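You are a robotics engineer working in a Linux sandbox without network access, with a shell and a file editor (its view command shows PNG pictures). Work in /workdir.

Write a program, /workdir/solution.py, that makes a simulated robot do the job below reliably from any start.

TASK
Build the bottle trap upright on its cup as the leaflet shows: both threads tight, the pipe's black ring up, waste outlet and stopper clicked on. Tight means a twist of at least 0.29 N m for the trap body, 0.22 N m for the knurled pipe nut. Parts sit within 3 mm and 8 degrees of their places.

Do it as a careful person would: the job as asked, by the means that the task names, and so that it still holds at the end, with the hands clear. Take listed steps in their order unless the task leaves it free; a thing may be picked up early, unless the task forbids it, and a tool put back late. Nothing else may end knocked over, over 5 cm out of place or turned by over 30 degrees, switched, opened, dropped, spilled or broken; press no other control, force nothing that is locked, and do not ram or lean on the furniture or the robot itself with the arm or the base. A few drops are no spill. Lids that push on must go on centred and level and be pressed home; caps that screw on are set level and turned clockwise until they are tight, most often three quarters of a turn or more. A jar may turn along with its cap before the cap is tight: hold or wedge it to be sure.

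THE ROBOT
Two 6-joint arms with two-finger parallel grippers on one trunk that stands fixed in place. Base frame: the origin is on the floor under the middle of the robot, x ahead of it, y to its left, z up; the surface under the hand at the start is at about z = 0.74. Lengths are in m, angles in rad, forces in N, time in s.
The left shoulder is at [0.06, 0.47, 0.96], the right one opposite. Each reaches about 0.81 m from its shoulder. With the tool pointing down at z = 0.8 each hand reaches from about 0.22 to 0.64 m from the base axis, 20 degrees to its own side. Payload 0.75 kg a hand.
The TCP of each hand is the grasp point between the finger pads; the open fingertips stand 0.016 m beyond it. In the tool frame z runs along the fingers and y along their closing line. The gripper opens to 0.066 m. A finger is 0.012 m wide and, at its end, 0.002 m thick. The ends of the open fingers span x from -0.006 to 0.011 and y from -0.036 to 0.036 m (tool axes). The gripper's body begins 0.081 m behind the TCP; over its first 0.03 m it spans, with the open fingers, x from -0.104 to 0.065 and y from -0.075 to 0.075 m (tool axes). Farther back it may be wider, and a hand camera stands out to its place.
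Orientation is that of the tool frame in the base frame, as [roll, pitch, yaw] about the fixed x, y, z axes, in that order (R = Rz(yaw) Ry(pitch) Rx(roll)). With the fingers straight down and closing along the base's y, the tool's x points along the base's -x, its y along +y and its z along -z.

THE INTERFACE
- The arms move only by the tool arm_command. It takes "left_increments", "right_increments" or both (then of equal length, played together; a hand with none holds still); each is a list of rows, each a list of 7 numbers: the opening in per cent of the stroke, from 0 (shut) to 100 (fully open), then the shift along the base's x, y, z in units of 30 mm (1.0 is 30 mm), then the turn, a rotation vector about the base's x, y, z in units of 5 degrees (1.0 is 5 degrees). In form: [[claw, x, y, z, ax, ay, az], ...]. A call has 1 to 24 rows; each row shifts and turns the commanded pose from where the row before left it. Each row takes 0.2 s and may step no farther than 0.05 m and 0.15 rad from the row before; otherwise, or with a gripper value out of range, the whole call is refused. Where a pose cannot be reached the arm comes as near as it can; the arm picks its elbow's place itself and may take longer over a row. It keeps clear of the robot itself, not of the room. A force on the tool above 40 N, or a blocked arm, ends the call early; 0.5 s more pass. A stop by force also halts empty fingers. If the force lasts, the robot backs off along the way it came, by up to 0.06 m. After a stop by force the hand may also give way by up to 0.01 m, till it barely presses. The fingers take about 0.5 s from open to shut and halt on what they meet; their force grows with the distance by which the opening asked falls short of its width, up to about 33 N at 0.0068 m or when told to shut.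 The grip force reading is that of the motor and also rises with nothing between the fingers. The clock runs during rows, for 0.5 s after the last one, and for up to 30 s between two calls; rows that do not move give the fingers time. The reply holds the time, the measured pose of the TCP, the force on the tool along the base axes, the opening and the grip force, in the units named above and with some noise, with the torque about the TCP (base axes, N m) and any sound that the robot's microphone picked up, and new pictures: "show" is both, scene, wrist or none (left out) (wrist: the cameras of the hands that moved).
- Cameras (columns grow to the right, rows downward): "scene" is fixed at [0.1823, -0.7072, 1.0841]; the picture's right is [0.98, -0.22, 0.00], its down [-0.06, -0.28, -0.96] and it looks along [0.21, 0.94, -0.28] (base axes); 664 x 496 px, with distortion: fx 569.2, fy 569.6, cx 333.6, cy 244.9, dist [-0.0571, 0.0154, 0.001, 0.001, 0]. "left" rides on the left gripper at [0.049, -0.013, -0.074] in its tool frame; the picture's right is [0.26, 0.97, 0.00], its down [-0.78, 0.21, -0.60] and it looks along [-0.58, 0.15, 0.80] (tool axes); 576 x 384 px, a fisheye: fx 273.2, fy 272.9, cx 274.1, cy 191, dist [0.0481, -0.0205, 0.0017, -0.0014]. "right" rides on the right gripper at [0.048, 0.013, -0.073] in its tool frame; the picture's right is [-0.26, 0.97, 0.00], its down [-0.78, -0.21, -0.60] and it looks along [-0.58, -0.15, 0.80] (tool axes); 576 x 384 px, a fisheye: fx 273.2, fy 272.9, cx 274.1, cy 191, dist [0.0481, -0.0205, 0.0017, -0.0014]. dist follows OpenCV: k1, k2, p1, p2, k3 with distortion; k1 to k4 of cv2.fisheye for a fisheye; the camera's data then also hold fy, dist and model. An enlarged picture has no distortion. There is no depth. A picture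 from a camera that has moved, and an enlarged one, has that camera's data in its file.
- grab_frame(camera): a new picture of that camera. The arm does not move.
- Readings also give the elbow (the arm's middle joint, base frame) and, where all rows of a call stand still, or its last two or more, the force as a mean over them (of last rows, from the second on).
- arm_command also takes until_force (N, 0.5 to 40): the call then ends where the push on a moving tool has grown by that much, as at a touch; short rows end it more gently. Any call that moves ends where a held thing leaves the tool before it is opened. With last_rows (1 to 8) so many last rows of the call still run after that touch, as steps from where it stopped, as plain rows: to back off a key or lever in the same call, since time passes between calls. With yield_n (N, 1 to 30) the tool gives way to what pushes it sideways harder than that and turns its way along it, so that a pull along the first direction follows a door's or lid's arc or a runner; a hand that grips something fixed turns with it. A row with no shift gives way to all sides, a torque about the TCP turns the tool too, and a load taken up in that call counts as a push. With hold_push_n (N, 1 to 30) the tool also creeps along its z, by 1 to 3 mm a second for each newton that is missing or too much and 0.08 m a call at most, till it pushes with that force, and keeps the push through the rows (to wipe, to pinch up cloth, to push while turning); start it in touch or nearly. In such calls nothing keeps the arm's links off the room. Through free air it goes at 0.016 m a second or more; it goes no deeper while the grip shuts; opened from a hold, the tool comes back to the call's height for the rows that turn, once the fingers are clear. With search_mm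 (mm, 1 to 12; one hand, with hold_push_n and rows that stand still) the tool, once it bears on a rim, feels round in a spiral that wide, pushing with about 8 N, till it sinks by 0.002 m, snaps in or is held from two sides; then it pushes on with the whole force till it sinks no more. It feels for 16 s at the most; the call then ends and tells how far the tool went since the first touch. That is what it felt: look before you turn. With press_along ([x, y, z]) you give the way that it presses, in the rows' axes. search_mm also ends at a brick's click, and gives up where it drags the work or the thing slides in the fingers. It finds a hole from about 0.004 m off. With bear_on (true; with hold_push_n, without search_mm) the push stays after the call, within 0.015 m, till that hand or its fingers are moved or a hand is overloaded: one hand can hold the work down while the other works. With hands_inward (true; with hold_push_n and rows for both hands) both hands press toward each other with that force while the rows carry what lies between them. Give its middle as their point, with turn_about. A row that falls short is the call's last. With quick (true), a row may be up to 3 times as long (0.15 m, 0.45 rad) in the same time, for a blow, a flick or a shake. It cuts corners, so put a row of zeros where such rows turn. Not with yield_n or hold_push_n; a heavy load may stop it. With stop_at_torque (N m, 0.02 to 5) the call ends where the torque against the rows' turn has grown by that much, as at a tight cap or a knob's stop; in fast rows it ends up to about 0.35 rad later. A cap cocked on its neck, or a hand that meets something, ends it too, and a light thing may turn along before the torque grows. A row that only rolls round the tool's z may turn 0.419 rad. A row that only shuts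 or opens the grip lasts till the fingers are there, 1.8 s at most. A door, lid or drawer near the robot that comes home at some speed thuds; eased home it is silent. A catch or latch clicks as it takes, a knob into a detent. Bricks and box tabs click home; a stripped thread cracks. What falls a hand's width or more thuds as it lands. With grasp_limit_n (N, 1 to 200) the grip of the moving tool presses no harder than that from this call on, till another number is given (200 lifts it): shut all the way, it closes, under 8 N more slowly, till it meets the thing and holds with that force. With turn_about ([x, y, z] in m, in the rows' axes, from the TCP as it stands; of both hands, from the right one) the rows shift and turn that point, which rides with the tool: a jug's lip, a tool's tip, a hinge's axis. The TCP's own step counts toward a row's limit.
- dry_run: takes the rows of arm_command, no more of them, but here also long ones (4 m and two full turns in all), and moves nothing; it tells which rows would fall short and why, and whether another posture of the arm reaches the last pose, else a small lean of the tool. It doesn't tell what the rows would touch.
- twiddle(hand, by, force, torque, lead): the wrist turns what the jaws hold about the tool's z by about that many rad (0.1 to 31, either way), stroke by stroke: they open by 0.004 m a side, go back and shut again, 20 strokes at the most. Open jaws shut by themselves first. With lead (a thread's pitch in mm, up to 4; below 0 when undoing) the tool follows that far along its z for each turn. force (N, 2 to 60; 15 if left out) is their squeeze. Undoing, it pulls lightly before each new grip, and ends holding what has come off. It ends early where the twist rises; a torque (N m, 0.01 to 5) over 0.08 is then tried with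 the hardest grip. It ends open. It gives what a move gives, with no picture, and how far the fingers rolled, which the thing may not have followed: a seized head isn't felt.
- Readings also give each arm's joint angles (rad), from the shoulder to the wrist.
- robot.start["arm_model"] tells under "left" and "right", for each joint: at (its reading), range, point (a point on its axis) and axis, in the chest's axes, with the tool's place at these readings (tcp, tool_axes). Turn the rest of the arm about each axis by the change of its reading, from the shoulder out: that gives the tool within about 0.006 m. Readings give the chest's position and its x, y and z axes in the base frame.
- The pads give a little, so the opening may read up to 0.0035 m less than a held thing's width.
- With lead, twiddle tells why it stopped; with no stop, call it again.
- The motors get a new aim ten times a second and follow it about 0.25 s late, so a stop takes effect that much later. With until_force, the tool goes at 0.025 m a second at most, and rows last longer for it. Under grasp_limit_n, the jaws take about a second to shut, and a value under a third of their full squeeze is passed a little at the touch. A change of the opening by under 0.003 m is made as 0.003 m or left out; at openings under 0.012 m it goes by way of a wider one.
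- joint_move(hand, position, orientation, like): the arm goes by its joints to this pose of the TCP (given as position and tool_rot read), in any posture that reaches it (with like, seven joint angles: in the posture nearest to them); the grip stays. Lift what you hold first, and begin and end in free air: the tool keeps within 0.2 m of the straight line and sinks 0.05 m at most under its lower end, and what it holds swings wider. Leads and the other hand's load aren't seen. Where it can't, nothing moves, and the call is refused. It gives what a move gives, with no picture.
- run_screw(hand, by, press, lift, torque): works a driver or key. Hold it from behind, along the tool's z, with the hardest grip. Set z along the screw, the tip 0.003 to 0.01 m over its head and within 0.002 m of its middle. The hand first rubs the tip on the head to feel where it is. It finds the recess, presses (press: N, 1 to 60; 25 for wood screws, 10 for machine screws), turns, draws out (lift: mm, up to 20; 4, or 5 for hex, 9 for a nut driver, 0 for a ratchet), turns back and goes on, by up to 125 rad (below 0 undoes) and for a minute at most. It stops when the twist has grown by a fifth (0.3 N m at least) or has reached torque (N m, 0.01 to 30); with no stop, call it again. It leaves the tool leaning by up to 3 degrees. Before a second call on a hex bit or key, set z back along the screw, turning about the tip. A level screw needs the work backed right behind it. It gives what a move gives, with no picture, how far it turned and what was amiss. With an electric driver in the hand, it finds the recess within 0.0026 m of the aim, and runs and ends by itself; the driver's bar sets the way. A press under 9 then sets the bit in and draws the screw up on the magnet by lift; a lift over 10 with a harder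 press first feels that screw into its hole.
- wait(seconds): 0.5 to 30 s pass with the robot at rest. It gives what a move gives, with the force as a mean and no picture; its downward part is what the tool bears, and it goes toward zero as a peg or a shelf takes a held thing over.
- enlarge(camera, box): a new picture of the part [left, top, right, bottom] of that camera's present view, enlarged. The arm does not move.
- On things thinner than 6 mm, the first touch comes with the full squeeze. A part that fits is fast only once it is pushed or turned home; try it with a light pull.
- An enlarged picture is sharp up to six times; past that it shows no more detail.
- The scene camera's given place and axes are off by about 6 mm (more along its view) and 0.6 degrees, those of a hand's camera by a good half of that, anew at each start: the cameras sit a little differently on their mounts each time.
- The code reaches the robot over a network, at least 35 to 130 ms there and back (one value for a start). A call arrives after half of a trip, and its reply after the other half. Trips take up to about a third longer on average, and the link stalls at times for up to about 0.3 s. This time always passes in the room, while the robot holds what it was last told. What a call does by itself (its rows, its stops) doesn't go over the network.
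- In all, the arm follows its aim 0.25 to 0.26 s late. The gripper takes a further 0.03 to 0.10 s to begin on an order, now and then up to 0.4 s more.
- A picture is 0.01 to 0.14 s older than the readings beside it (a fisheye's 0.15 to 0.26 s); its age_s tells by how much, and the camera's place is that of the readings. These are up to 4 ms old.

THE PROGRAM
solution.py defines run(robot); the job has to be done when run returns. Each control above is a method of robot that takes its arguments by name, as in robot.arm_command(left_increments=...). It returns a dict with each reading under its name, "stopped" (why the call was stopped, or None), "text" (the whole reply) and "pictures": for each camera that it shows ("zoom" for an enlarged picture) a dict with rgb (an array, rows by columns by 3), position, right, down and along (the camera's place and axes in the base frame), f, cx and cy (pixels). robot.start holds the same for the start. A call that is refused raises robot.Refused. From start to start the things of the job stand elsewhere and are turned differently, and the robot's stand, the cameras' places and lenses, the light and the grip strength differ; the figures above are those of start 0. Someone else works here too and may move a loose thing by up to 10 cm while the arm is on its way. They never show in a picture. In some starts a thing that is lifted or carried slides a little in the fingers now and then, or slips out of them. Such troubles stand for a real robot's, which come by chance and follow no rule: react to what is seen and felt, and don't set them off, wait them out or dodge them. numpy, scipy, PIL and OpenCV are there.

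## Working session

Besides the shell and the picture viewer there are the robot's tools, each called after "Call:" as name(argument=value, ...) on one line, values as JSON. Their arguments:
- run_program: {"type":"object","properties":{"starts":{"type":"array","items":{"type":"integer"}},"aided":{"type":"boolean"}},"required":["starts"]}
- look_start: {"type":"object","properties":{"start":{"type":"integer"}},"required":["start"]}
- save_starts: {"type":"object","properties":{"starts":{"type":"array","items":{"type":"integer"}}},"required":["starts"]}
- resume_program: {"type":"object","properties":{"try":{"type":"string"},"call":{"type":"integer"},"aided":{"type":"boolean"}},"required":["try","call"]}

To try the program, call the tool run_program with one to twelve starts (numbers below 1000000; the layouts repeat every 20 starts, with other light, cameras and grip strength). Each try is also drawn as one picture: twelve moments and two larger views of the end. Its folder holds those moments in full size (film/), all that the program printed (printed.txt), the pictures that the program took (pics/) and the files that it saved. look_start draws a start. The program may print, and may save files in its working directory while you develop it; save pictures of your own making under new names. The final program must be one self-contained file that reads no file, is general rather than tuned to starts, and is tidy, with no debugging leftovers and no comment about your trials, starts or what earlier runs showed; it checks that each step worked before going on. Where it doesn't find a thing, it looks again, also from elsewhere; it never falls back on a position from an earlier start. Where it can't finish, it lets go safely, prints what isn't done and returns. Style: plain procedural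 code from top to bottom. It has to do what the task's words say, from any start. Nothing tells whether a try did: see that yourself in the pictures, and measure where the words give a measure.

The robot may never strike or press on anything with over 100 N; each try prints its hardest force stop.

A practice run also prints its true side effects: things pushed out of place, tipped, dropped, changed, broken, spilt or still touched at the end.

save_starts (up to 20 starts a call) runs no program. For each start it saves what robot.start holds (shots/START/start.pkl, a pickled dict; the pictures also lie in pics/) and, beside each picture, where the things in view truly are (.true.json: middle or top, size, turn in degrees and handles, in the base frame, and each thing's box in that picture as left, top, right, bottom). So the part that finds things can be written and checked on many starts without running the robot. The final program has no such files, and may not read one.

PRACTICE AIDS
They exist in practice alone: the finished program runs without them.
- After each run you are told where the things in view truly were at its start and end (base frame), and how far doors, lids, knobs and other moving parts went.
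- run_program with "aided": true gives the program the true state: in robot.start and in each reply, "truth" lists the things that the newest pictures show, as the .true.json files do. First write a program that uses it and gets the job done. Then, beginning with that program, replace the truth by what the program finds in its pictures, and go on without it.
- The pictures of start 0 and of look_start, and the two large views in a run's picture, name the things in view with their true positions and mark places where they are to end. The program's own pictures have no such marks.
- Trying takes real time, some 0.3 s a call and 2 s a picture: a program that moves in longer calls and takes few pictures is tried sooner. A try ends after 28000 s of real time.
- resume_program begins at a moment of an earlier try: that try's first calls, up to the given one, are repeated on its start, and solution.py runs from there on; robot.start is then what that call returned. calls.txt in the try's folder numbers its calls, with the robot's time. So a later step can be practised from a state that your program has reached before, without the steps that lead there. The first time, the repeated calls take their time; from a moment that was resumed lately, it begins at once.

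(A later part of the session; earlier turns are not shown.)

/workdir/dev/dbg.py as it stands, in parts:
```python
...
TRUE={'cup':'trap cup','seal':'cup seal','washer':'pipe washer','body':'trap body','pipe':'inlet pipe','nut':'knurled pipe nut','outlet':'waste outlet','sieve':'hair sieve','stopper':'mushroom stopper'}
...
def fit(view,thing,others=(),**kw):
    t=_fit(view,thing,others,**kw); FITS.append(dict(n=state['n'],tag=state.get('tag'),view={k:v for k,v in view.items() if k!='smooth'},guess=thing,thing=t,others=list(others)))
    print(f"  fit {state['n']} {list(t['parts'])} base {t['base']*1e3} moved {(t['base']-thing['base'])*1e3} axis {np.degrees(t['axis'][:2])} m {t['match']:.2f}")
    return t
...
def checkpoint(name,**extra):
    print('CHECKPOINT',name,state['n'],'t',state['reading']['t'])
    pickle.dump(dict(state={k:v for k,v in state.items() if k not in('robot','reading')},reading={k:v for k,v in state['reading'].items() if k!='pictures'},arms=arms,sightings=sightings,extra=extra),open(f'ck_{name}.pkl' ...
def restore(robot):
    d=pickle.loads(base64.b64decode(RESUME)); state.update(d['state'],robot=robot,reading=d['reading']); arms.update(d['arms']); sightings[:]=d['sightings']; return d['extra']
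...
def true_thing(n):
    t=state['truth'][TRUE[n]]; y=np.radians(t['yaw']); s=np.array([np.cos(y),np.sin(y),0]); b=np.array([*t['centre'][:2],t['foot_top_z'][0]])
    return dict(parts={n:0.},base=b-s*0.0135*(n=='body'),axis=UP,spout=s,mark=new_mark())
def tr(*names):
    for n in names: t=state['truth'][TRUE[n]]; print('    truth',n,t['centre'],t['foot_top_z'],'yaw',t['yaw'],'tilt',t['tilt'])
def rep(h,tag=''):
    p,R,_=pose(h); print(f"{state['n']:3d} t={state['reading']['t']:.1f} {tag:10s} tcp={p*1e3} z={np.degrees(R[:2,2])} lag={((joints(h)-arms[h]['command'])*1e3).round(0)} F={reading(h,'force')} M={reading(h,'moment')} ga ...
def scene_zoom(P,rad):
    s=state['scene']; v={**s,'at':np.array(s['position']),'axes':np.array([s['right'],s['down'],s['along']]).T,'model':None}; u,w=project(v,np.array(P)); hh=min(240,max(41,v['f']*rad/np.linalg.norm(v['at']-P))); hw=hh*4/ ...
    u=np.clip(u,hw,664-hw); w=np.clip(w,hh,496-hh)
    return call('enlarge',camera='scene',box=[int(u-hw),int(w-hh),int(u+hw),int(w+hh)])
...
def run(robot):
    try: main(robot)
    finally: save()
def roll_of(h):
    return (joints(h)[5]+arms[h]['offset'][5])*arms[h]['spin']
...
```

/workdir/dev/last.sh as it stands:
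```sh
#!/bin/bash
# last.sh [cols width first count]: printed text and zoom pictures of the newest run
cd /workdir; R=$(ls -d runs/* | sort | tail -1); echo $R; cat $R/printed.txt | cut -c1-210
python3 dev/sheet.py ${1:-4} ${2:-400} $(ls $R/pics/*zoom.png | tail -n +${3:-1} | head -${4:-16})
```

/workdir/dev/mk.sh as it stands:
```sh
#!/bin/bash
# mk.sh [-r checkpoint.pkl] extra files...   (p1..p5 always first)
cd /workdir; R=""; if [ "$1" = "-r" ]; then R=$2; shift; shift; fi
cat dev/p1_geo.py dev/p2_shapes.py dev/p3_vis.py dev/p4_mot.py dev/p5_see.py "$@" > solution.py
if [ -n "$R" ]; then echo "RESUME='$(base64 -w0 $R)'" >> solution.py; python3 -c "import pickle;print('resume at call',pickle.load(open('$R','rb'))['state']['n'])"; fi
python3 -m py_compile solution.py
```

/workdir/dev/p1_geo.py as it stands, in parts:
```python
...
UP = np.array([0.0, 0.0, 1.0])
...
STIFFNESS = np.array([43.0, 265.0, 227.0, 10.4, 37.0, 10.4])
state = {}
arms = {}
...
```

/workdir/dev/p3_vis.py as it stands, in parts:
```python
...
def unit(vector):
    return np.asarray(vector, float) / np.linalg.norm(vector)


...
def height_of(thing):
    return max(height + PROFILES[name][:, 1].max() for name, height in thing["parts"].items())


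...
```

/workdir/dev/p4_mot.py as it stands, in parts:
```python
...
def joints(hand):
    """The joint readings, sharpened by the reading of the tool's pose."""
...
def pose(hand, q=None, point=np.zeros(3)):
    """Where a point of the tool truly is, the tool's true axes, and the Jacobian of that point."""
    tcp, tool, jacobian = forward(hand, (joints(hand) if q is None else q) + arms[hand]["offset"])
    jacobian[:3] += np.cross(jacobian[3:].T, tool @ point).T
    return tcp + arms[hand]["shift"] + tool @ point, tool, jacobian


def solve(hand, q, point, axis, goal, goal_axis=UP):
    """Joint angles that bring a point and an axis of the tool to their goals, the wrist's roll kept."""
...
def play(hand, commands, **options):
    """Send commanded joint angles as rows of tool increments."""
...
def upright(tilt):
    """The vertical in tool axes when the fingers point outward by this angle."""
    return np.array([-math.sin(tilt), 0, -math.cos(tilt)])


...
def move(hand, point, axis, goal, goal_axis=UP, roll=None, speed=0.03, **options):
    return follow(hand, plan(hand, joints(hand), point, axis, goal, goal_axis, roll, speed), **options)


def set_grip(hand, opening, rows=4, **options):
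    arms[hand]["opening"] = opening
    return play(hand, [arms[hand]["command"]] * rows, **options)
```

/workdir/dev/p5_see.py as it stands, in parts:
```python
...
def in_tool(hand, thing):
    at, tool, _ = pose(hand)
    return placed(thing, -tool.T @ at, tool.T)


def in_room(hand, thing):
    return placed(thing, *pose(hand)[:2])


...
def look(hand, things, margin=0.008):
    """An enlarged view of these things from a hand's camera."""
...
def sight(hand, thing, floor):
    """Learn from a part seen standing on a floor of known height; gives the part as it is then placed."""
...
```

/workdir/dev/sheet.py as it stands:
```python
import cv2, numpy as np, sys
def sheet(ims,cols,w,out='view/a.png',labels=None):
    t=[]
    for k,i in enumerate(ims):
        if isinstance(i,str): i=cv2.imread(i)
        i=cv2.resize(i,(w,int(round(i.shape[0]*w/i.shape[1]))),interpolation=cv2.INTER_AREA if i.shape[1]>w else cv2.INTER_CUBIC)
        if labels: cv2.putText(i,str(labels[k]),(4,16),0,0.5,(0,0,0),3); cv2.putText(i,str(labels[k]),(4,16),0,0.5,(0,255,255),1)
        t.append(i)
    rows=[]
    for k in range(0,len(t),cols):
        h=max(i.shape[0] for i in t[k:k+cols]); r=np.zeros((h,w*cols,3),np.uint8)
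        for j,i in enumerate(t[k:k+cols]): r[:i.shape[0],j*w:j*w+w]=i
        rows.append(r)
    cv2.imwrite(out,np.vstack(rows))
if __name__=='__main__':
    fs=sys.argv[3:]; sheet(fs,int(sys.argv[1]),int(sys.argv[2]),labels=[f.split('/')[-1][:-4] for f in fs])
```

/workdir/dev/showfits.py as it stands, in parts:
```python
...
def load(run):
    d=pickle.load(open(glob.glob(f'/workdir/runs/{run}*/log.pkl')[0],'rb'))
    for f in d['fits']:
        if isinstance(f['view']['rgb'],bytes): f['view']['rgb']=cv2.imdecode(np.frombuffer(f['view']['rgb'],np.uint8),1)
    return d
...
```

View /workdir/view/a.png

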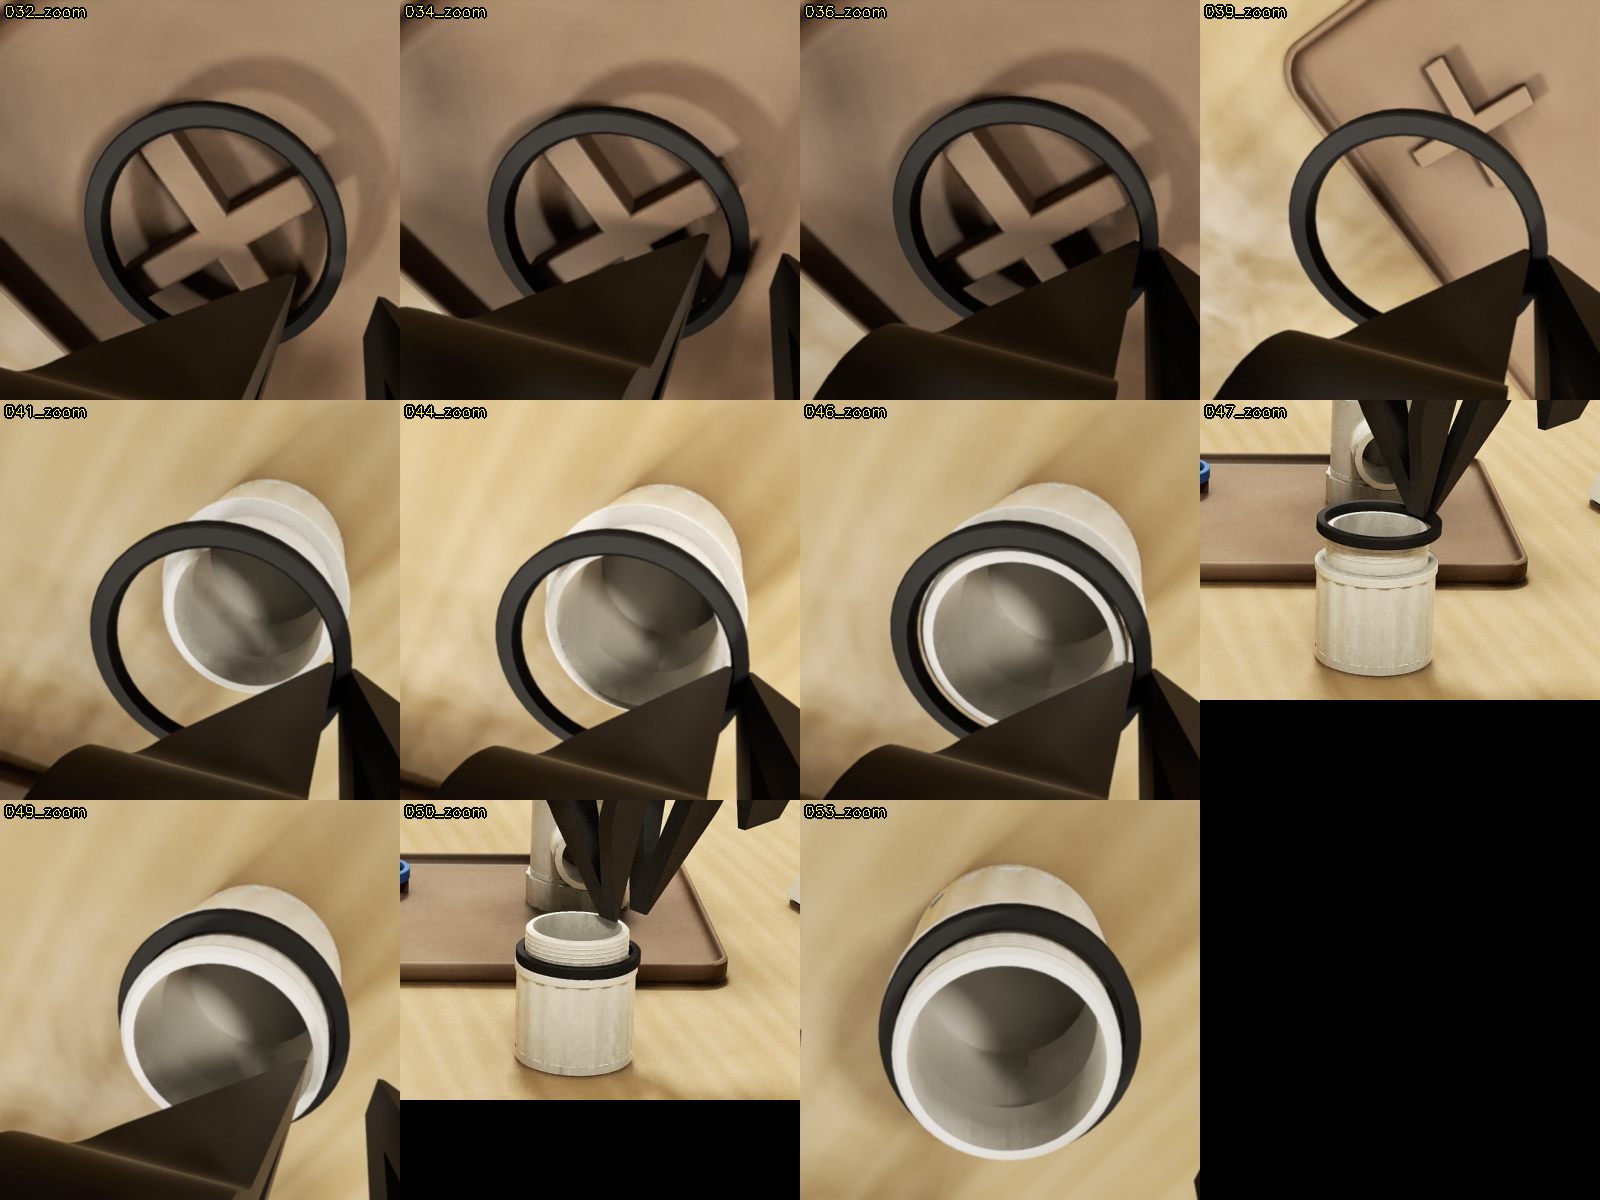

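```bash
cd /workdir
cat >> dev/dbg.py <<'E'
def approach(h,th,tilt,P,zgrip,roll=0,hover=0.035):
    floor=th['base'][2]; H=height_of(th)
    for up in (H+0.07,H+hover):
        move(h,P,upright(tilt),np.r_[th['base'][:2],floor+up],roll=roll)
        th=sight(h,fit(look(h,[th],0.02),th,span=0.02),floor); print('  offsets',np.degrees(arms[h]['offset']),arms[h]['shift']*1e3,th['base']*1e3)
    move(h,P,upright(tilt),th['base']+UP*(H+0.008),speed=0.012); rep(h,'above')
    th=sight(h,fit(look(h,[th]),th),floor)
    move(h,P,upright(tilt),th['base']+UP*zgrip,speed=0.008); rep(h,'at grip'); print('  err',(pose(h,None,P)[0]-th['base']-UP*zgrip)*1e3)
    return th
E
cat > dev/e10.py <<'E'
def main(robot):
    ex=restore(robot); h='left'; cup=ex['cup']; cup['parts']={'cup':0,'seal':0.0446}
    P=np.array([0.0034,0,0.016])
    move(h,P,upright(0),np.r_[cup['base'][:2],0.9])
    body=approach(h,true_thing('body'),0,P,0.0645)
    set_grip(h,0,5,grasp_limit_n=200); rep(h,f'grip'); s=fit(look(h,[body]),body)
    held=in_tool(h,s); print('held',held['base']*1e3,held['axis'])
    move(h,held['base'],upright(0),body['base']+UP*0.09,speed=0.02); rep(h,'lifted')
    held=in_tool(h,fit(look(h,[in_room(h,held)]),in_room(h,held))); print('held',held['base']*1e3,np.degrees(held['axis'])); tr('body')
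    out=unit(np.r_[(cup['base']-arms[h]['points'][0])[:2],0])
    for up,side in ((0.085,0.05),(0.070,0),(0.063,0)):
        move(h,held['base'],held['axis'],cup['base']+UP*up+out*side,speed=0.025 if up>0.08 else 0.008); rep(h,f'over {up}')
        s=in_room(h,held); v=look(h,[s,cup]); s=fit(v,s,[cup],span=0.004,depth=0.004); c=fit(v,cup,[s],span=0.006,depth=0.006); held=in_tool(h,s)
        if side: cup=c
        print('  rel',(s['base']-cup['base'])*1e3,(s['base']-c['base'])*1e3); tr('cup','body')
    scene_zoom(cup['base']+UP*0.07,0.07)
    checkpoint('over',cup=cup,held=held)
    for up in (0.056,0.050,0.044):
        move(h,held['base'],held['axis'],cup['base']+UP*up,speed=0.004,learn=False); rep(h,f'down {up}'); print('  rel',(in_room(h,held)['base']-cup['base'])*1e3)
        scene_zoom(cup['base']+UP*0.07,0.07); tr('cup','body')
    checkpoint('on',cup=cup,held=held)
E
dev/mk.sh -r runs/012_start0/ck_body.pkl dev/dbg.py dev/e10.py
```

```text
resume at call 43
```

Call:
resume_program(try="012_start0", call=43, aided=true)

```text
start 0: the program ran to its end; ended at 79 s after 25 calls; force stops 0; side effects: bt body is still touched; picture: runs/013_start0/film.png
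truly, at the start (base frame, m): trap cup middle [0.449, 0.11, 0.77], turned -66.0 degrees; cup seal middle [0.343, 0.283, 0.755], turned -103.0 degrees; inlet pipe middle [0.486, -0.089, 0.795], turned -78.0 degrees; pipe washer middle [0.409, 0.35, 0.756], turned -103.0 degrees; hair sieve middle [0.403, -0.108, 0.762], turned -78.0 degrees; trap body middle [0.51, 0.297, 0.783], turned -103.0 degrees; knurled pipe nut middle [0.32, -0.126, 0.755], turned -78.0 degrees; waste outlet middle [0.46, -0.182, 0.765], turned -78.0 degrees; mushroom stopper middle [0.368, -0.203, 0.755], turned -78.0 degrees; brown waste tray middle [0.407, -0.148, 0.745], turned -78.0 degrees; brown trap tray middle [0.434, 0.303, 0.746], turned -103.0 degrees; bottle trap leaflet middle [0.741, 0.095, 0.873], turned -85.0 degrees
truly, at the end (base frame, m): trap cup middle [0.45, 0.107, 0.77], turned -67.0 degrees; cup seal middle [0.45, 0.107, 0.787], turned -116.0 degrees; inlet pipe middle [0.486, -0.089, 0.795], turned -78.0 degrees; pipe washer middle [0.409, 0.35, 0.756], turned -103.0 degrees; hair sieve middle [0.403, -0.108, 0.762], turned -78.0 degrees; trap body middle [0.442, 0.095, 0.834], turned -124.0 degrees; knurled pipe nut middle [0.32, -0.126, 0.755], turned -78.0 degrees; waste outlet middle [0.46, -0.182, 0.765], turned -78.0 degrees; mushroom stopper middle [0.368, -0.203, 0.755], turned -78.0 degrees; brown trap tray middle [0.434, 0.303, 0.746], turned -103.0 degrees; bottle trap leaflet middle [0.741, 0.095, 0.873], turned -85.0 degrees; brown waste tray middle [0.407, -0.148, 0.745], turned -78.0 degrees
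.6] M=[-0.11, -0.08, -0.01] gap=0.0396 grip=32.8
  fit 57 ['body'] base [487.02  86.23 825.52] moved [-0.32  0.09  0.21] axis [0.14 0.11] m 0.69
  fit 57 ['cup', 'seal'] base [454.78 126.68 743.62] moved [5.41 6.52 3.96] axis [ 1.04 -3.76] m 0.42
  rel [ 32.24 -40.45  81.9 ] [ 32.24 -40.45  81.9 ]
    truth cup [0.449, 0.11, 0.77] [0.74, 0.8] yaw -66.0 tilt 0
    truth body [0.471, 0.056, 0.863] [0.824, 0.901] yaw -124.0 tilt 0
 58 t=72.7 over 0.07  tcp=[460.87 124.43 888.27] z=[0.53 0.61] lag=[ 3. 45. -3. -1.  3.  1.] F=[7.5, -6.9, -1.9] M=[0.05, 0.15, 0.01] gap=0.0396 grip=32.7
  fit 59 ['body'] base [457.96 127.16 808.85] moved [-0.11 -0.1   0.02] axis [-0.08 -0.13] m 0.67
  fit 59 ['cup', 'seal'] base [454.98 127.63 740.58] moved [ 0.2   0.95 -3.04] axis [0.83 0.17] m 0.79
  rel [ 3.18  0.48 65.23] [ 2.98 -0.47 68.27]
    truth cup [0.449, 0.11, 0.77] [0.74, 0.8] yaw -66.0 tilt 0
    truth body [0.444, 0.097, 0.846] [0.808, 0.884] yaw -123.0 tilt 0
 60 t=74.2 over 0.063 tcp=[457.64 123.95 885.81] z=[0.37 0.55] lag=[-3. 47. -5. -5.  5.  4.] F=[6.6, -6.3, -1.8] M=[0.09, 0.06, -0.02] gap=0.0396 grip=33.2
  fit 61 ['body'] base [454.45 126.61 806.43] moved [-0.07  0.01  0.03] axis [ 0.14 -0.08] m 0.67
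  fit 61 ['cup', 'seal'] base [454.5  127.7  744.56] moved [-0.28  1.01  0.94] axis [ 0.46 -0.07] m 0.74
  rel [-0.33 -0.07 62.81] [-0.05 -1.09 61.86]
    truth cup [0.449, 0.11, 0.77] [0.74, 0.8] yaw -66.0 tilt 0
    truth body [0.441, 0.096, 0.843] [0.805, 0.881] yaw -123.0 tilt 0
CHECKPOINT over 62 t 74.2
 63 t=76.1 down 0.056 tcp=[455.52 124.36 876.3 ] z=[0.3  0.32] lag=[-2. 13. 11. -1. -6.  4.] F=[0.9, -0.2, 0.2] M=[-0.08, -0.05, 0.05] gap=0.0396 grip=33.0
  rel [-2.56  0.02 53.3 ]
    truth cup [0.447, 0.11, 0.77] [0.74, 0.8] yaw -66.0 tilt 0
    truth body [0.439, 0.097, 0.834] [0.796, 0.872] yaw -123.0 tilt 0
 65 t=77.6 down 0.05  tcp=[457.53 123.47 876.38] z=[0.61 0.19] lag=[-3. 10. 11.  2.  7. -2.] F=[-4.9, 4.6, -0.4] M=[-0.08, 0.03, 0.02] gap=0.0396 grip=32.3
  rel [-0.11 -1.03 53.36]
    truth cup [0.45, 0.108, 0.77] [0.74, 0.8] yaw -67.0 tilt 0
    truth body [0.441, 0.096, 0.834] [0.796, 0.872] yaw -124.0 tilt 0
 67 t=79.4 down 0.044 tcp=[458.73 122.11 876.11] z=[ 1.15 -0.32] lag=[-2.  1. -8.  2.  6. -0.] F=[0.5, 0.1, 10.4] M=[0.1, 0.05, -0.02] gap=0.0396 grip=33.3
  rel [ 1.84 -3.1  53.04]
    truth cup [0.45, 0.107, 0.77] [0.74, 0.8] yaw -67.0 tilt 0
    truth body [0.442, 0.095, 0.834] [0.795, 0.872] yaw -124.0 tilt 0
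CHECKPOINT on 68 t 79.4
```

```bash
cd /workdir; dev/last.sh | head -24
```

```text
runs/013_start0
  fit 46 ['body'] base [509.35 323.34 748.43] moved [-3.69 13.18  3.43] axis [-0.36 -0.04] m 0.66
  offsets [-0.01  0.    0.29 -3.55  1.46  0.85] [0.   0.   0.13] [508.87 323.2  747.95]
  fit 48 ['body'] base [501.7  301.57 758.18] moved [ -7.17 -21.62  10.23] axis [-0.58  0.95] m 0.25
  offsets [-0.88  0.08  0.23 -3.63  1.57  1.18] [0.   0.   0.21] [504.02 308.76 757.91]
 49 t=58.3 above      tcp=[506.61 307.34 858.32] z=[-0.12 -0.09] lag=[-0.  3. -0. -1.  4.  4.] F=[0.6, -0.1, 2.5] M=[0.01, 0.09, 0.0] gap=0.0657 grip=0.1
  fit 50 ['body'] base [506.79 300.48 746.28] moved [  2.77  -8.29 -11.63] axis [ 0.24 -0.07] m 0.66
 51 t=61.0 at grip    tcp=[511.52 300.61 824.94] z=[-0.27  0.12] lag=[-3. 11.  7.  2. 10.  4.] F=[-4.6, 1.8, 1.5] M=[-0.01, 0.1, 0.04] gap=0.0657 grip=0.0
  err [ 1.09  0.86 -1.53]
 52 t=62.8 grip       tcp=[512.44 299.12 825.23] z=[0.12 0.18] lag=[ 1. 11.  6. -2.  5.  8.] F=[-3.4, 0.3, 0.8] M=[0.03, 0.15, 0.03] gap=0.0396 grip=33.0
  fit 53 ['body'] base [508.19 299.66 745.71] moved [ 1.04 -1.26 -0.28] axis [0.42 0.57] m 0.67
held [ 4.25 -1.2  79.52] [-0.    0.02 -1.  ]
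 54 t=65.5 lifted     tcp=[507.43 301.09 911.65] z=[-0.55  0.12] lag=[ 6. 30. 26. -1. -6.  2.] F=[0.4, -0.6, -3.2] M=[-0.02, -0.12, 0.01] gap=0.0396 grip=33.0
  fit 55 ['body'] base [502.99 301.91 832.06] moved [ 0.73  0.35 -0.12] axis [0.54 0.33] m 0.63
held [ 3.68 -0.63 79.63] [  0.16   0.42 -57.29]
    truth body [0.501, 0.268, 0.87] [0.831, 0.908] yaw -103.0 tilt 1
 56 t=69.3 over 0.085 tcp=[490.24  83.86 904.95] z=[0.21 0.25] lag=[-2. 10. 15.  4. -4.  3.] F=[-8.6, 6.8, -0.6] M=[-0.11, -0.08, -0.01] gap=0.0396 grip=32.8
  fit 57 ['body'] base [487.02  86.23 825.52] moved [-0.32  0.09  0.21] axis [0.14 0.11] m 0.69
  fit 57 ['cup', 'seal'] base [454.78 126.68 743.62] moved [5.41 6.52 3.96] axis [ 1.04 -3.76] m 0.42
  rel [ 32.24 -40.45  81.9 ] [ 32.24 -40.45  81.9 ]
    truth cup [0.449, 0.11, 0.77] [0.74, 0.8] yaw -66.0 tilt 0
    truth body [0.471, 0.056, 0.863] [0.824, 0.901] yaw -124.0 tilt 0
 58 t=72.7 over 0.07  tcp=[460.87 124.43 888.27] z=[0.53 0.61] lag=[ 3. 45. -3. -1.  3.  1.] F=[7.5, -6.9, -1.9] M=[0.05, 0.15, 0.01] gap=0.0396 grip=32.7
  fit 59 ['body'] base [457.96 127.16 808.85] moved [-0.11 -0.1   0.02] axis [-0.08 -0.13] m 0.67
```

View /workdir/view/a.png

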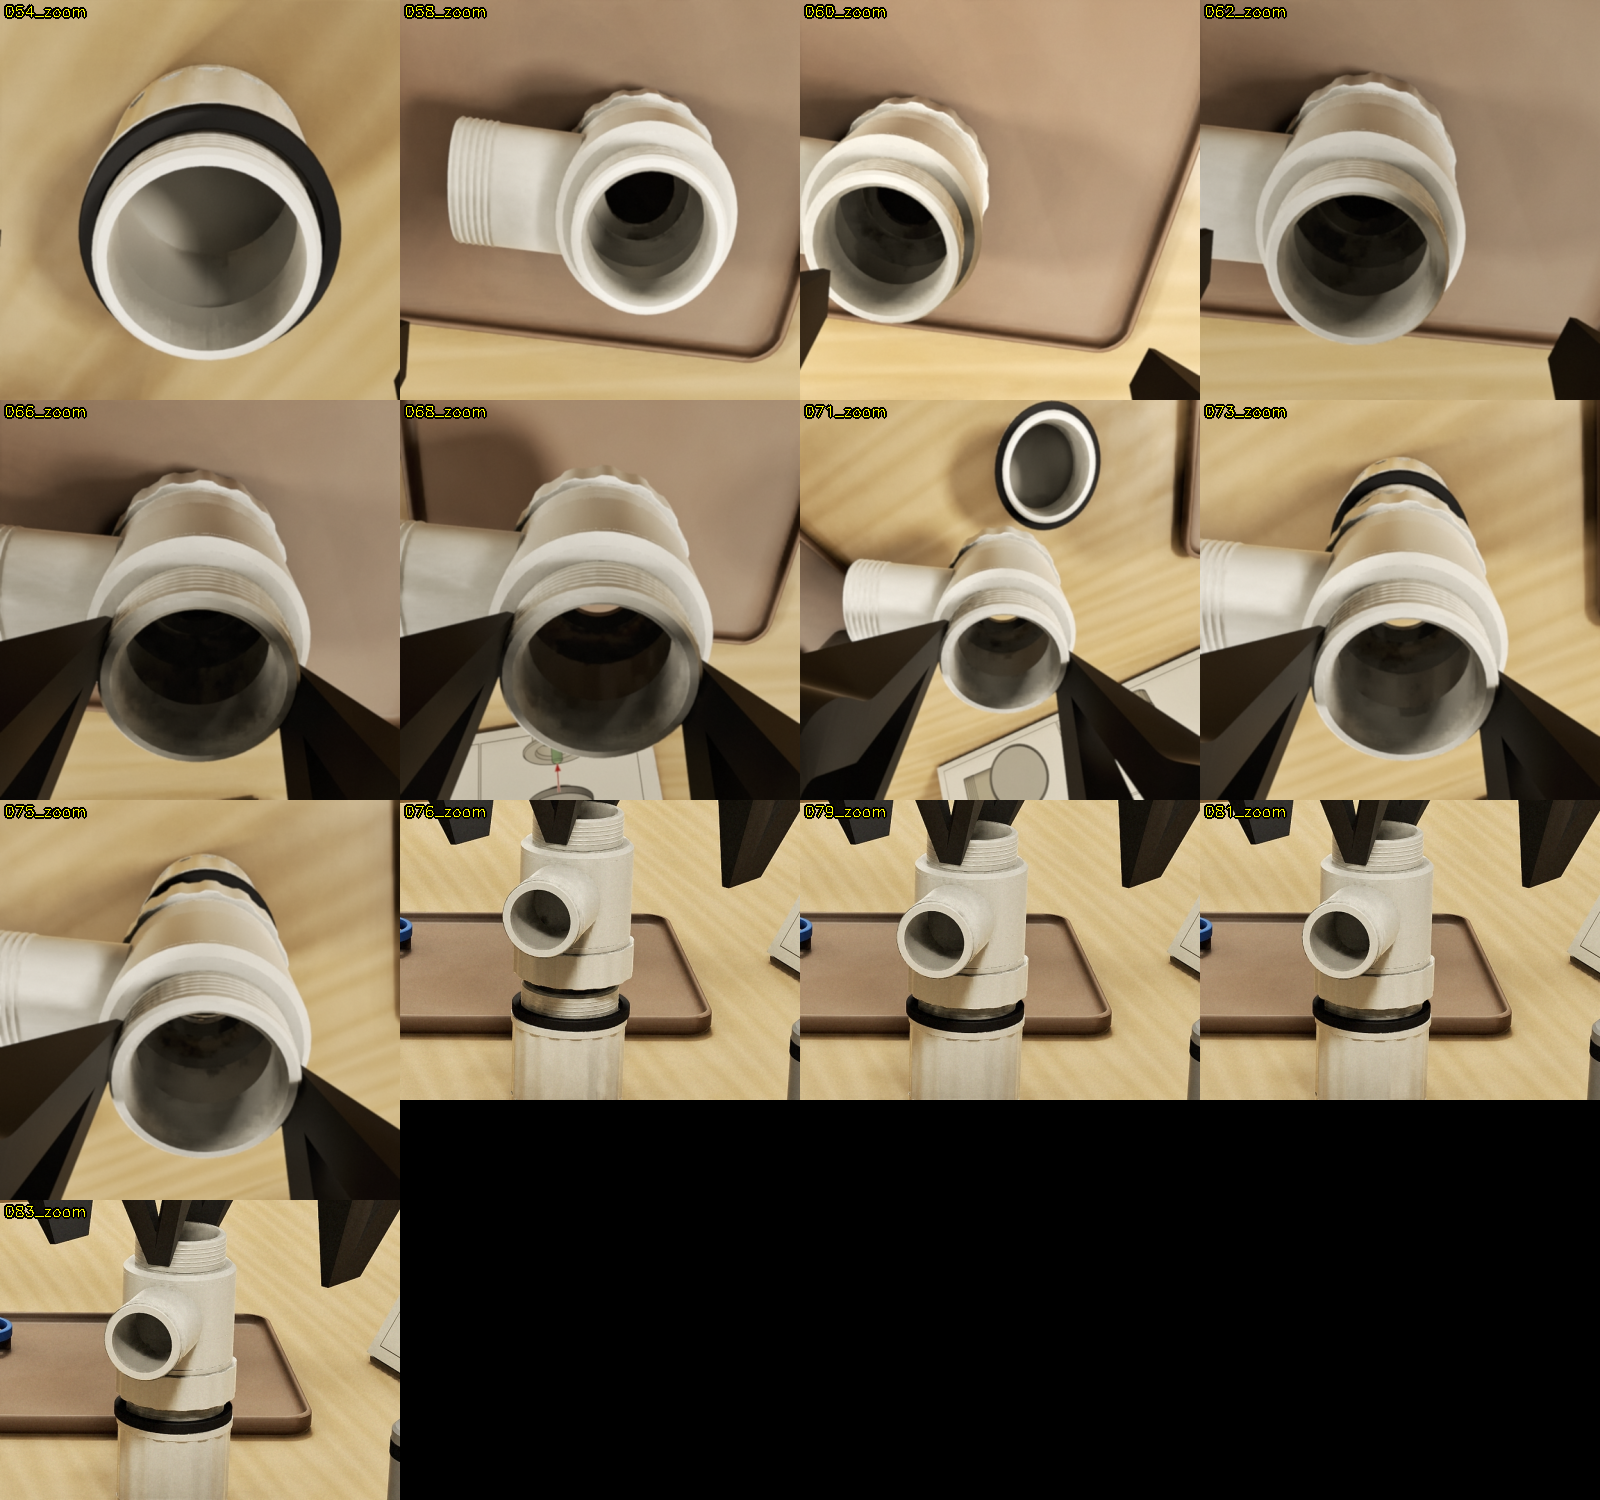

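```bash
cd /workdir
cat >> dev/dbg.py <<'E'
def lean_on(h,q,push):
    a=arms[h]; J=pose(h,q)[2]
    down=solve(h,q,O,pose(h,q)[1].T@UP,pose(h,q)[0]-UP*0.01)-q
    way=np.where(np.abs(down)>0.003,np.sign(down),0)
    return q-a['sag']+way*a['friction']-push*J[2]/STIFFNESS
E
cat > dev/e11.py <<'E'
def main(robot):
    ex=restore(robot); h='left'; cup,held=ex['cup'],ex['held']; a=arms[h]
    print('sag',a['sag']*1e3,'fr',a['friction']*1e3)
    def show(tag):
        rep(h,tag); scene_zoom(cup['base']+UP*0.07,0.07); t=state['truth']
        print('    z',round((in_room(h,held)['base']-cup['base'])[2]*1e3,2),'roll',round(np.degrees(roll_of(h)),1),[(n,t[TRUE[n]]['yaw'],t[TRUE[n]]['foot_top_z'][0],t[TRUE[n]]['tilt']) for n in ('cup','seal','body')],t['trap cup']['centre'])
    def twist(by,push):
        q=joints(h); q=solve(h,q,held['base'],held['axis'],in_room(h,held)['base']); c=lean_on(h,q,push); c[5]=a['command'][5]
        n=int(abs(by)/0.1)+1
        play(h,[c+np.r_[0,0,0,0,0,a['spin']*by*k/n] for k in range(1,n+1)]); show(f'{by} {push}')
    for k in range(5): twist(0.55,5)
    set_grip(h,0.05,4); twist(-5.5,-8); set_grip(h,0,5); show('regrip')
    checkpoint('turned',cup=cup,held=held)
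    for k in range(8): twist(0.55,10)
E
dev/mk.sh -r runs/013_start0/ck_on.pkl dev/dbg.py dev/e11.py
```

```text
resume at call 68
```

Call:
resume_program(try="013_start0", call=68, aided=true)

```text
start 0: the program ran to its end; ended at 120 s after 33 calls; force stops 0; side effects: bt body is still touched; picture: runs/014_start0/film.png
truly, at the start (base frame, m): trap cup middle [0.449, 0.11, 0.77], turned -66.0 degrees; cup seal middle [0.343, 0.283, 0.755], turned -103.0 degrees; inlet pipe middle [0.486, -0.089, 0.795], turned -78.0 degrees; pipe washer middle [0.409, 0.35, 0.756], turned -103.0 degrees; hair sieve middle [0.403, -0.108, 0.762], turned -78.0 degrees; trap body middle [0.51, 0.297, 0.783], turned -103.0 degrees; knurled pipe nut middle [0.32, -0.126, 0.755], turned -78.0 degrees; waste outlet middle [0.46, -0.182, 0.765], turned -78.0 degrees; mushroom stopper middle [0.368, -0.203, 0.755], turned -78.0 degrees; brown waste tray middle [0.407, -0.148, 0.745], turned -78.0 degrees; brown trap tray middle [0.434, 0.303, 0.746], turned -103.0 degrees; bottle trap leaflet middle [0.741, 0.095, 0.873], turned -85.0 degrees
truly, at the end (base frame, m): trap cup middle [0.247, 0.074, 0.769], turned 46.0 degrees; cup seal middle [0.236, 0.089, 0.767], turned -152.0 degrees; inlet pipe middle [0.486, -0.089, 0.795], turned -78.0 degrees; hair sieve middle [0.403, -0.108, 0.762], turned -78.0 degrees; trap body middle [0.211, 0.124, 0.75], turned -14.0 degrees; knurled pipe nut middle [0.32, -0.126, 0.755], turned -78.0 degrees; waste outlet middle [0.46, -0.182, 0.765], turned -78.0 degrees; mushroom stopper middle [0.368, -0.203, 0.755], turned -78.0 degrees; brown trap tray middle [0.434, 0.303, 0.746], turned -103.0 degrees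; brown waste tray middle [0.407, -0.148, 0.745], turned -78.0 degrees; bottle trap leaflet middle [0.741, 0.095, 0.873], turned -85.0 degrees
 29.  5.  0. -2. -2.] F=[4.7, -3.2, 0.6] M=[0.03, 0.07, -0.03] gap=0.0 grip=25.7
    z 50.94 roll -158.3 [('cup', -50.0, 0.74, 0), ('seal', -99.0, 0.785, 0), ('body', 103.0, 0.795, 0)] [0.401, 0.128, 0.77]
CHECKPOINT turned 85 t 105.2
 86 t=107.0 0.55 10    tcp=[447.84 130.4  859.44] z=[-2.12  1.05] lag=[-2.  6. 16. -1. -3.  5.] F=[-4.8, 4.5, 1.3] M=[-0.02, 0.04, 0.02] gap=0.0 grip=25.4
    z 36.41 roll -127.1 [('cup', -50.0, 0.74, 0), ('seal', -99.0, 0.785, 0), ('body', 103.0, 0.795, 0)] [0.401, 0.128, 0.77]
 88 t=108.9 0.55 10    tcp=[440.09 137.44 837.7 ] z=[-2.63  1.69] lag=[-2. 28.  4.  1. -3. -4.] F=[2.3, -1.7, -0.9] M=[-0.04, -0.06, -0.01] gap=0.0 grip=25.9
    z 14.77 roll -95.1 [('cup', -49.0, 0.74, 4), ('seal', -99.0, 0.784, 4), ('body', 104.0, 0.793, 4)] [0.398, 0.13, 0.772]
 90 t=110.7 0.55 10    tcp=[428.62 145.82 813.72] z=[-2.87  2.25] lag=[-0. 34.  6.  1. -1. -3.] F=[2.1, -2.1, -2.1] M=[-0.01, -0.06, 0.0] gap=0.0 grip=25.8
    z -9.05 roll -63.7 [('cup', -139.0, 0.74, 94), ('seal', -135.0, 0.732, 93), ('body', 43.0, 0.727, 94)] [0.341, 0.148, 0.771]
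 92 t=112.5 0.55 10    tcp=[416.32 154.69 792.09] z=[-2.32  2.29] lag=[-0. 33.  4.  0. -2.  3.] F=[5.1, -4.9, -2.2] M=[-0.03, 0.02, 0.01] gap=0.0 grip=25.7
    z -30.62 roll -32.5 [('cup', 46.0, 0.733, 94), ('seal', -152.0, 0.734, 93), ('body', -17.0, 0.705, 94)] [0.247, 0.074, 0.77]
 94 t=114.4 0.55 10    tcp=[404.77 162.82 773.11] z=[-1.62  1.89] lag=[-0. 31. 10.  1. -7.  0.] F=[2.7, -2.5, -1.9] M=[-0.1, -0.05, 0.05] gap=0.0 grip=25.1
    z -49.65 roll -0.8 [('cup', 46.0, 0.733, 94), ('seal', -152.0, 0.734, 93), ('body', -17.0, 0.705, 94)] [0.247, 0.074, 0.77]
 96 t=116.2 0.55 10    tcp=[394.76 170.47 757.13] z=[-1.36  1.74] lag=[-1. 32. -0.  2.  5. -1.] F=[3.9, -3.5, -2.7] M=[0.07, 0.04, 0.02] gap=0.0 grip=26.1
    z -65.65 roll 30.8 [('cup', 46.0, 0.733, 94), ('seal', -152.0, 0.734, 93), ('body', -17.0, 0.705, 94)] [0.247, 0.074, 0.77]
 98 t=118.0 0.55 10    tcp=[390.65 172.25 755.05] z=[ 0.51 -0.08] lag=[ 1.  3. -3.  2. -3.  6.] F=[0.5, -2.1, 9.4] M=[0.09, 0.0, 0.01] gap=0.0 grip=25.9
    z -67.95 roll 61.9 [('cup', 46.0, 0.733, 94), ('seal', -152.0, 0.734, 93), ('body', -15.0, 0.705, 94)] [0.247, 0.074, 0.77]
100 t=120.0 0.55 10    tcp=[390.66 171.42 755.05] z=[ 0.72 -0.43] lag=[ 1.  0. -7. -1.  1.  4.] F=[0.6, -0.5, 12.9] M=[0.13, 0.14, -0.02] gap=0.0 grip=26.0
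    z -67.94 roll 93.5 [('cup', 46.0, 0.733, 94), ('seal', -152.0, 0.733, 93), ('body', -14.0, 0.705, 94)] [0.247, 0.074, 0.769]
```

```bash
cd /workdir; dev/last.sh 5 320
```

```text
runs/014_start0
sag [ 0.07 31.24  3.53 -2.66 -0.44  6.03] fr [ 2.84 14.95  7.91  2.01  5.22  4.88]
 69 t=81.2 0.55 5     tcp=[458.02 121.99 875.74] z=[0.29 0.34] lag=[-1.  1.  1.  0.  0. 14.] F=[-0.6, 0.1, 6.6] M=[-0.04, 0.03, 0.07] gap=0.0396 grip=33.0
    z 52.76 roll 29.9 [('cup', -68.0, 0.74, 0), ('seal', -118.0, 0.785, 0), ('body', -155.0, 0.796, 0)] [0.451, 0.108, 0.77]
 71 t=83.1 0.55 5     tcp=[456.27 122.12 875.76] z=[0.42 0.03] lag=[ 0.  5. -8.  1.  5. 11.] F=[4.6, -3.9, 10.9] M=[0.18, 0.29, 0.01] gap=0.0396 grip=32.6
    z 52.76 roll 61.6 [('cup', -70.0, 0.74, 0), ('seal', -119.0, 0.785, 0), ('body', 173.0, 0.795, 0)] [0.451, 0.107, 0.77]
 73 t=84.9 0.55 5     tcp=[454.82 122.83 875.4 ] z=[ 0.48 -0.12] lag=[ 1.  5. -8. -3.  6. 16.] F=[3.8, -3.9, 11.6] M=[0.21, 0.2, -0.02] gap=0.0396 grip=32.7
    z 52.41 roll 92.8 [('cup', -70.0, 0.74, 0), ('seal', -120.0, 0.785, 0), ('body', 142.0, 0.795, 0)] [0.451, 0.107, 0.77]
 75 t=86.8 0.55 5     tcp=[453.78 124.11 875.5 ] z=[ 0.52 -0.31] lag=[ 2.  2. -4. -7.  3. 16.] F=[0.4, -0.2, 7.2] M=[0.08, 0.01, 0.04] gap=0.0396 grip=33.0
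    z 52.53 roll 124.3 [('cup', -72.0, 0.74, 0), ('seal', -121.0, 0.785, 0), ('body', 111.0, 0.795, 0)] [0.45, 0.107, 0.77]
 77 t=88.6 0.55 5     tcp=[453.56 125.26 875.2 ] z=[ 0.17 -0.5 ] lag=[ 1.  4. -4. -5.  2. 14.] F=[2.1, -1.2, 7.1] M=[0.06, 0.01, 0.06] gap=0.0396 grip=33.0
    z 52.22 roll 155.9 [('cup', -74.0, 0.74, 0), ('seal', -123.0, 0.785, 0), ('body', 79.0, 0.795, 0)] [0.45, 0.107, 0.77]
 82 t=103.2 -5.5 -8    tcp=[452.91 125.27 873.81] z=[ 0.07 -1.23] lag=[-2. 29.  5.  0. -3. -4.] F=[3.3, -1.7, -1.1] M=[0.02, 0.05, -0.01] gap=0.0495 grip=0.0
    z 50.9 roll -158.1 [('cup', -50.0, 0.74, 0), ('seal', -99.0, 0.785, 0), ('body', 103.0, 0.795, 0)] [0.401, 0.128, 0.77]
 84 t=105.2 regrip     tcp=[452.76 125.28 873.85] z=[ 0.06 -1.21] lag=[-2. 29.  5.  0. -2. -2.] F=[4.7, -3.2, 0.6] M=[0.03, 0.07, -0.03] gap=0.0 grip=25.7
    z 50.94 roll -158.3 [('cup', -50.0, 0.74, 0), ('seal', -99.0, 0.785, 0), ('body', 103.0, 0.795, 0)] [0.401, 0.128, 0.77]
CHECKPOINT turned 85 t 105.2
 86 t=107.0 0.55 10    tcp=[447.84 130.4  859.44] z=[-2.12  1.05] lag=[-2.  6. 16. -1. -3.  5.] F=[-4.8, 4.5, 1.3] M=[-0.02, 0.04, 0.02] gap=0.0 grip=25.4
    z 36.41 roll -127.1 [('cup', -50.0, 0.74, 0), ('seal', -99.0, 0.785, 0), ('body', 103.0, 0.795, 0)] [0.401, 0.128, 0.77]
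 88 t=108.9 0.55 10    tcp=[440.09 137.44 837.7 ] z=[-2.63  1.69] lag=[-2. 28.  4.  1. -3. -4.] F=[2.3, -1.7, -0.9] M=[-0.04, -0.06, -0.01] gap=0.0 grip=25.9
    z 14.77 roll -95.1 [('cup', -49.0, 0.74, 4), ('seal', -99.0, 0.784, 4), ('body', 104.0, 0.793, 4)] [0.398, 0.13, 0.772]
 90 t=110.7 0.55 10    tcp=[428.62 145.82 813.72] z=[-2.87  2.25] lag=[-0. 34.  6.  1. -1. -3.] F=[2.1, -2.1, -2.1] M=[-0.01, -0.06, 0.0] gap=0.0 grip=25.8
    z -9.05 roll -63.7 [('cup', -139.0, 0.74, 94), ('seal', -135.0, 0.732, 93), ('body', 43.0, 0.727, 94)] [0.341, 0.148, 0.771]
 92 t=112.5 0.55 10    tcp=[416.32 154.69 792.09] z=[-2.32  2.29] lag=[-0. 33.  4.  0. -2.  3.] F=[5.1, -4.9, -2.2] M=[-0.03, 0.02, 0.01] gap=0.0 grip=25.7
    z -30.62 roll -32.5 [('cup', 46.0, 0.733, 94), ('seal', -152.0, 0.734, 93), ('body', -17.0, 0.705, 94)] [0.247, 0.074, 0.77]
 94 t=114.4 0.55 10    tcp=[404.77 162.82 773.11] z=[-1.62  1.89] lag=[-0. 31. 10.  1. -7.  0.] F=[2.7, -2.5, -1.9] M=[-0.1, -0.05, 0.05] gap=0.0 grip=25.1
    z -49.65 roll -0.8 [('cup', 46.0, 0.733, 94), ('seal', -152.0, 0.734, 93), ('body', -17.0, 0.705, 94)] [0.247, 0.074, 0.77]
 96 t=116.2 0.55 10    tcp=[394.76 170.47 757.13] z=[-1.36  1.74] lag=[-1. 32. -0.  2.  5. -1.] F=[3.9, -3.5, -2.7] M=[0.07, 0.04, 0.02] gap=0.0 grip=26.1
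    z -65.65 roll 30.8 [('cup', 46.0, 0.733, 94), ('seal', -152.0, 0.734, 93), ('body', -17.0, 0.705, 94)] [0.247, 0.074, 0.77]
 98 t=118.0 0.55 10    tcp=[390.65 172.25 755.05] z=[ 0.51 -0.08] lag=[ 1.  3. -3.  2. -3.  6.] F=[0.5, -2.1, 9.4] M=[0.09, 0.0, 0.01] gap=0.0 grip=25.9
    z -67.95 roll 61.9 [('cup', 46.0, 0.733, 94), ('seal', -152.0, 0.734, 93), ('body', -15.0, 0.705, 94)] [0.247, 0.074, 0.77]
100 t=120.0 0.55 10    tcp=[390.66 171.42 755.05] z=[ 0.72 -0.43] lag=[ 1.  0. -7. -1.  1.  4.] F=[0.6, -0.5, 12.9] M=[0.13, 0.14, -0.02] gap=0.0 grip=26.0
    z -67.94 roll 93.5 [('cup', 46.0, 0.733, 94), ('seal', -152.0, 0.733, 93), ('body', -14.0, 0.705, 94)] [0.247, 0.074, 0.769]
```

View /workdir/view/a.png

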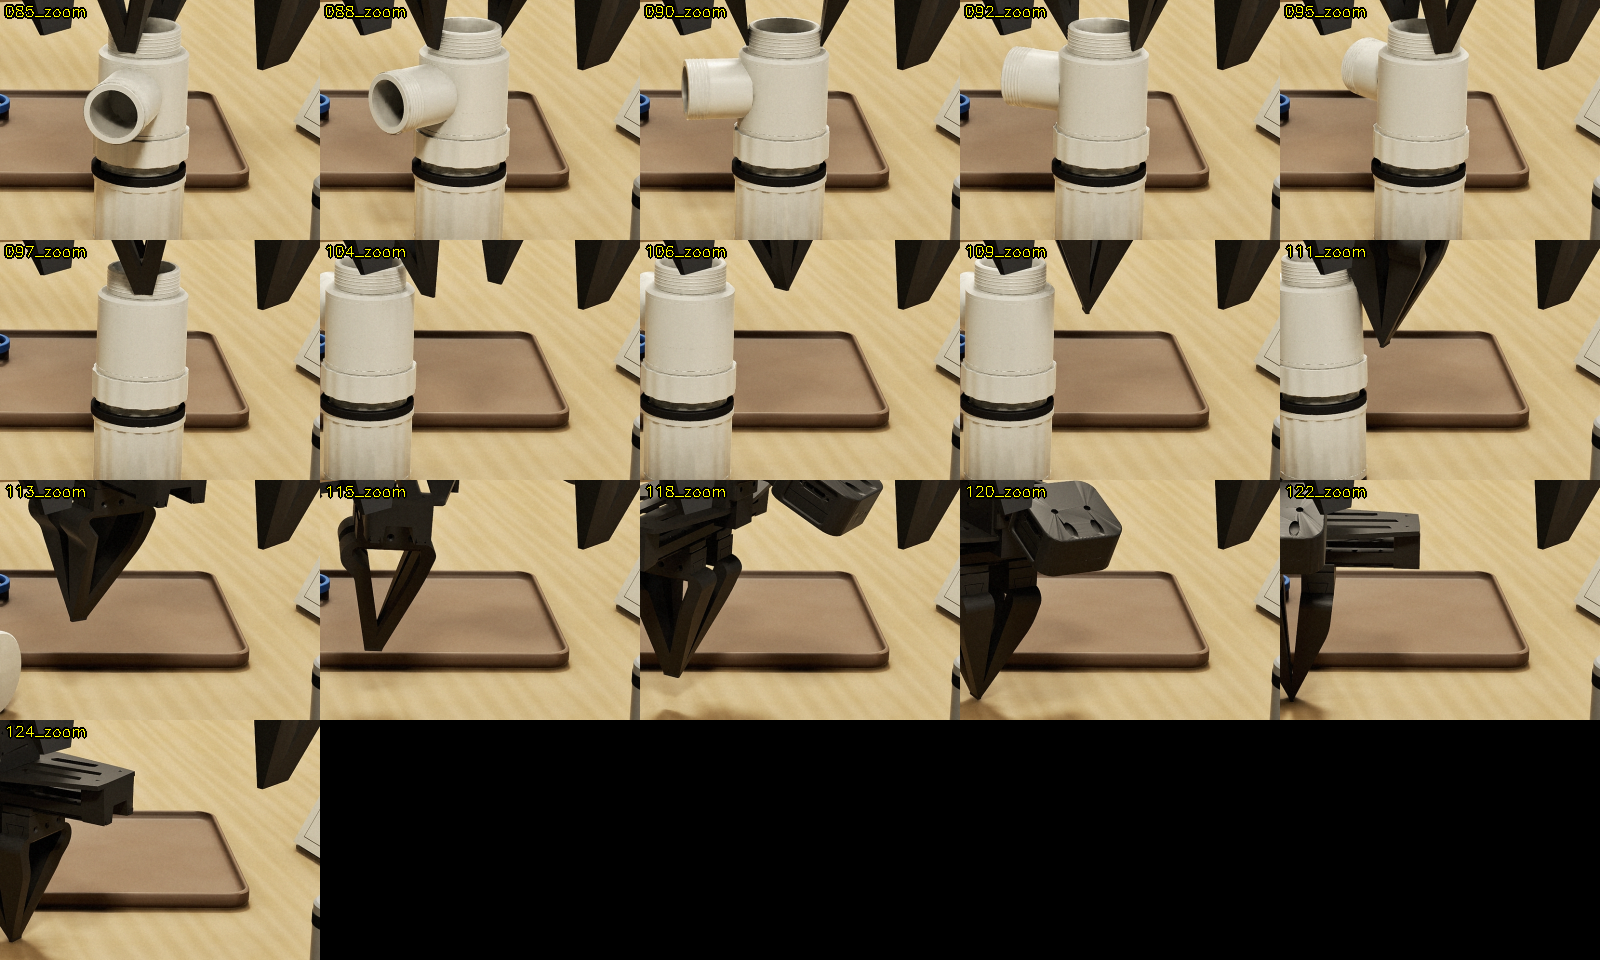

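```bash
cd /workdir
ls runs; python3 - <<'E'
import pickle,glob,numpy as np
np.set_printoptions(precision=2, suppress=True, linewidth=220)
for run in ('005','006','007','008'):
    f=glob.glob(f'runs/{run}*/log.pkl')
    if not f: continue
    d=pickle.load(open(f[0],'rb')); L=d['log'] if isinstance(d,dict) else d
    print(run,f,len(L),L[5].keys() if isinstance(L[5],dict) else type(L[5]))
E
```

```text
002_start0
003_start0
004_start0
005_start3
006_start0
007_start0
008_start0
009_start0
010_start0
011_start0
012_start0
013_start0
014_start0
005 ['runs/005_start3/log.pkl'] 271 dict_keys(['name', 'tag', 'kw', 'r', 'last'])
006 ['runs/006_start0/log.pkl'] 76 dict_keys(['name', 'tag', 'kw', 'r', 'last'])
007 ['runs/007_start0/log.pkl'] 115 dict_keys(['name', 'tag', 'kw', 'r', 'cmd', 'last'])
008 ['runs/008_start0/log.pkl'] 42 dict_keys(['n', 'name', 'tag', 'kw', 'r', 'cmd'])
```

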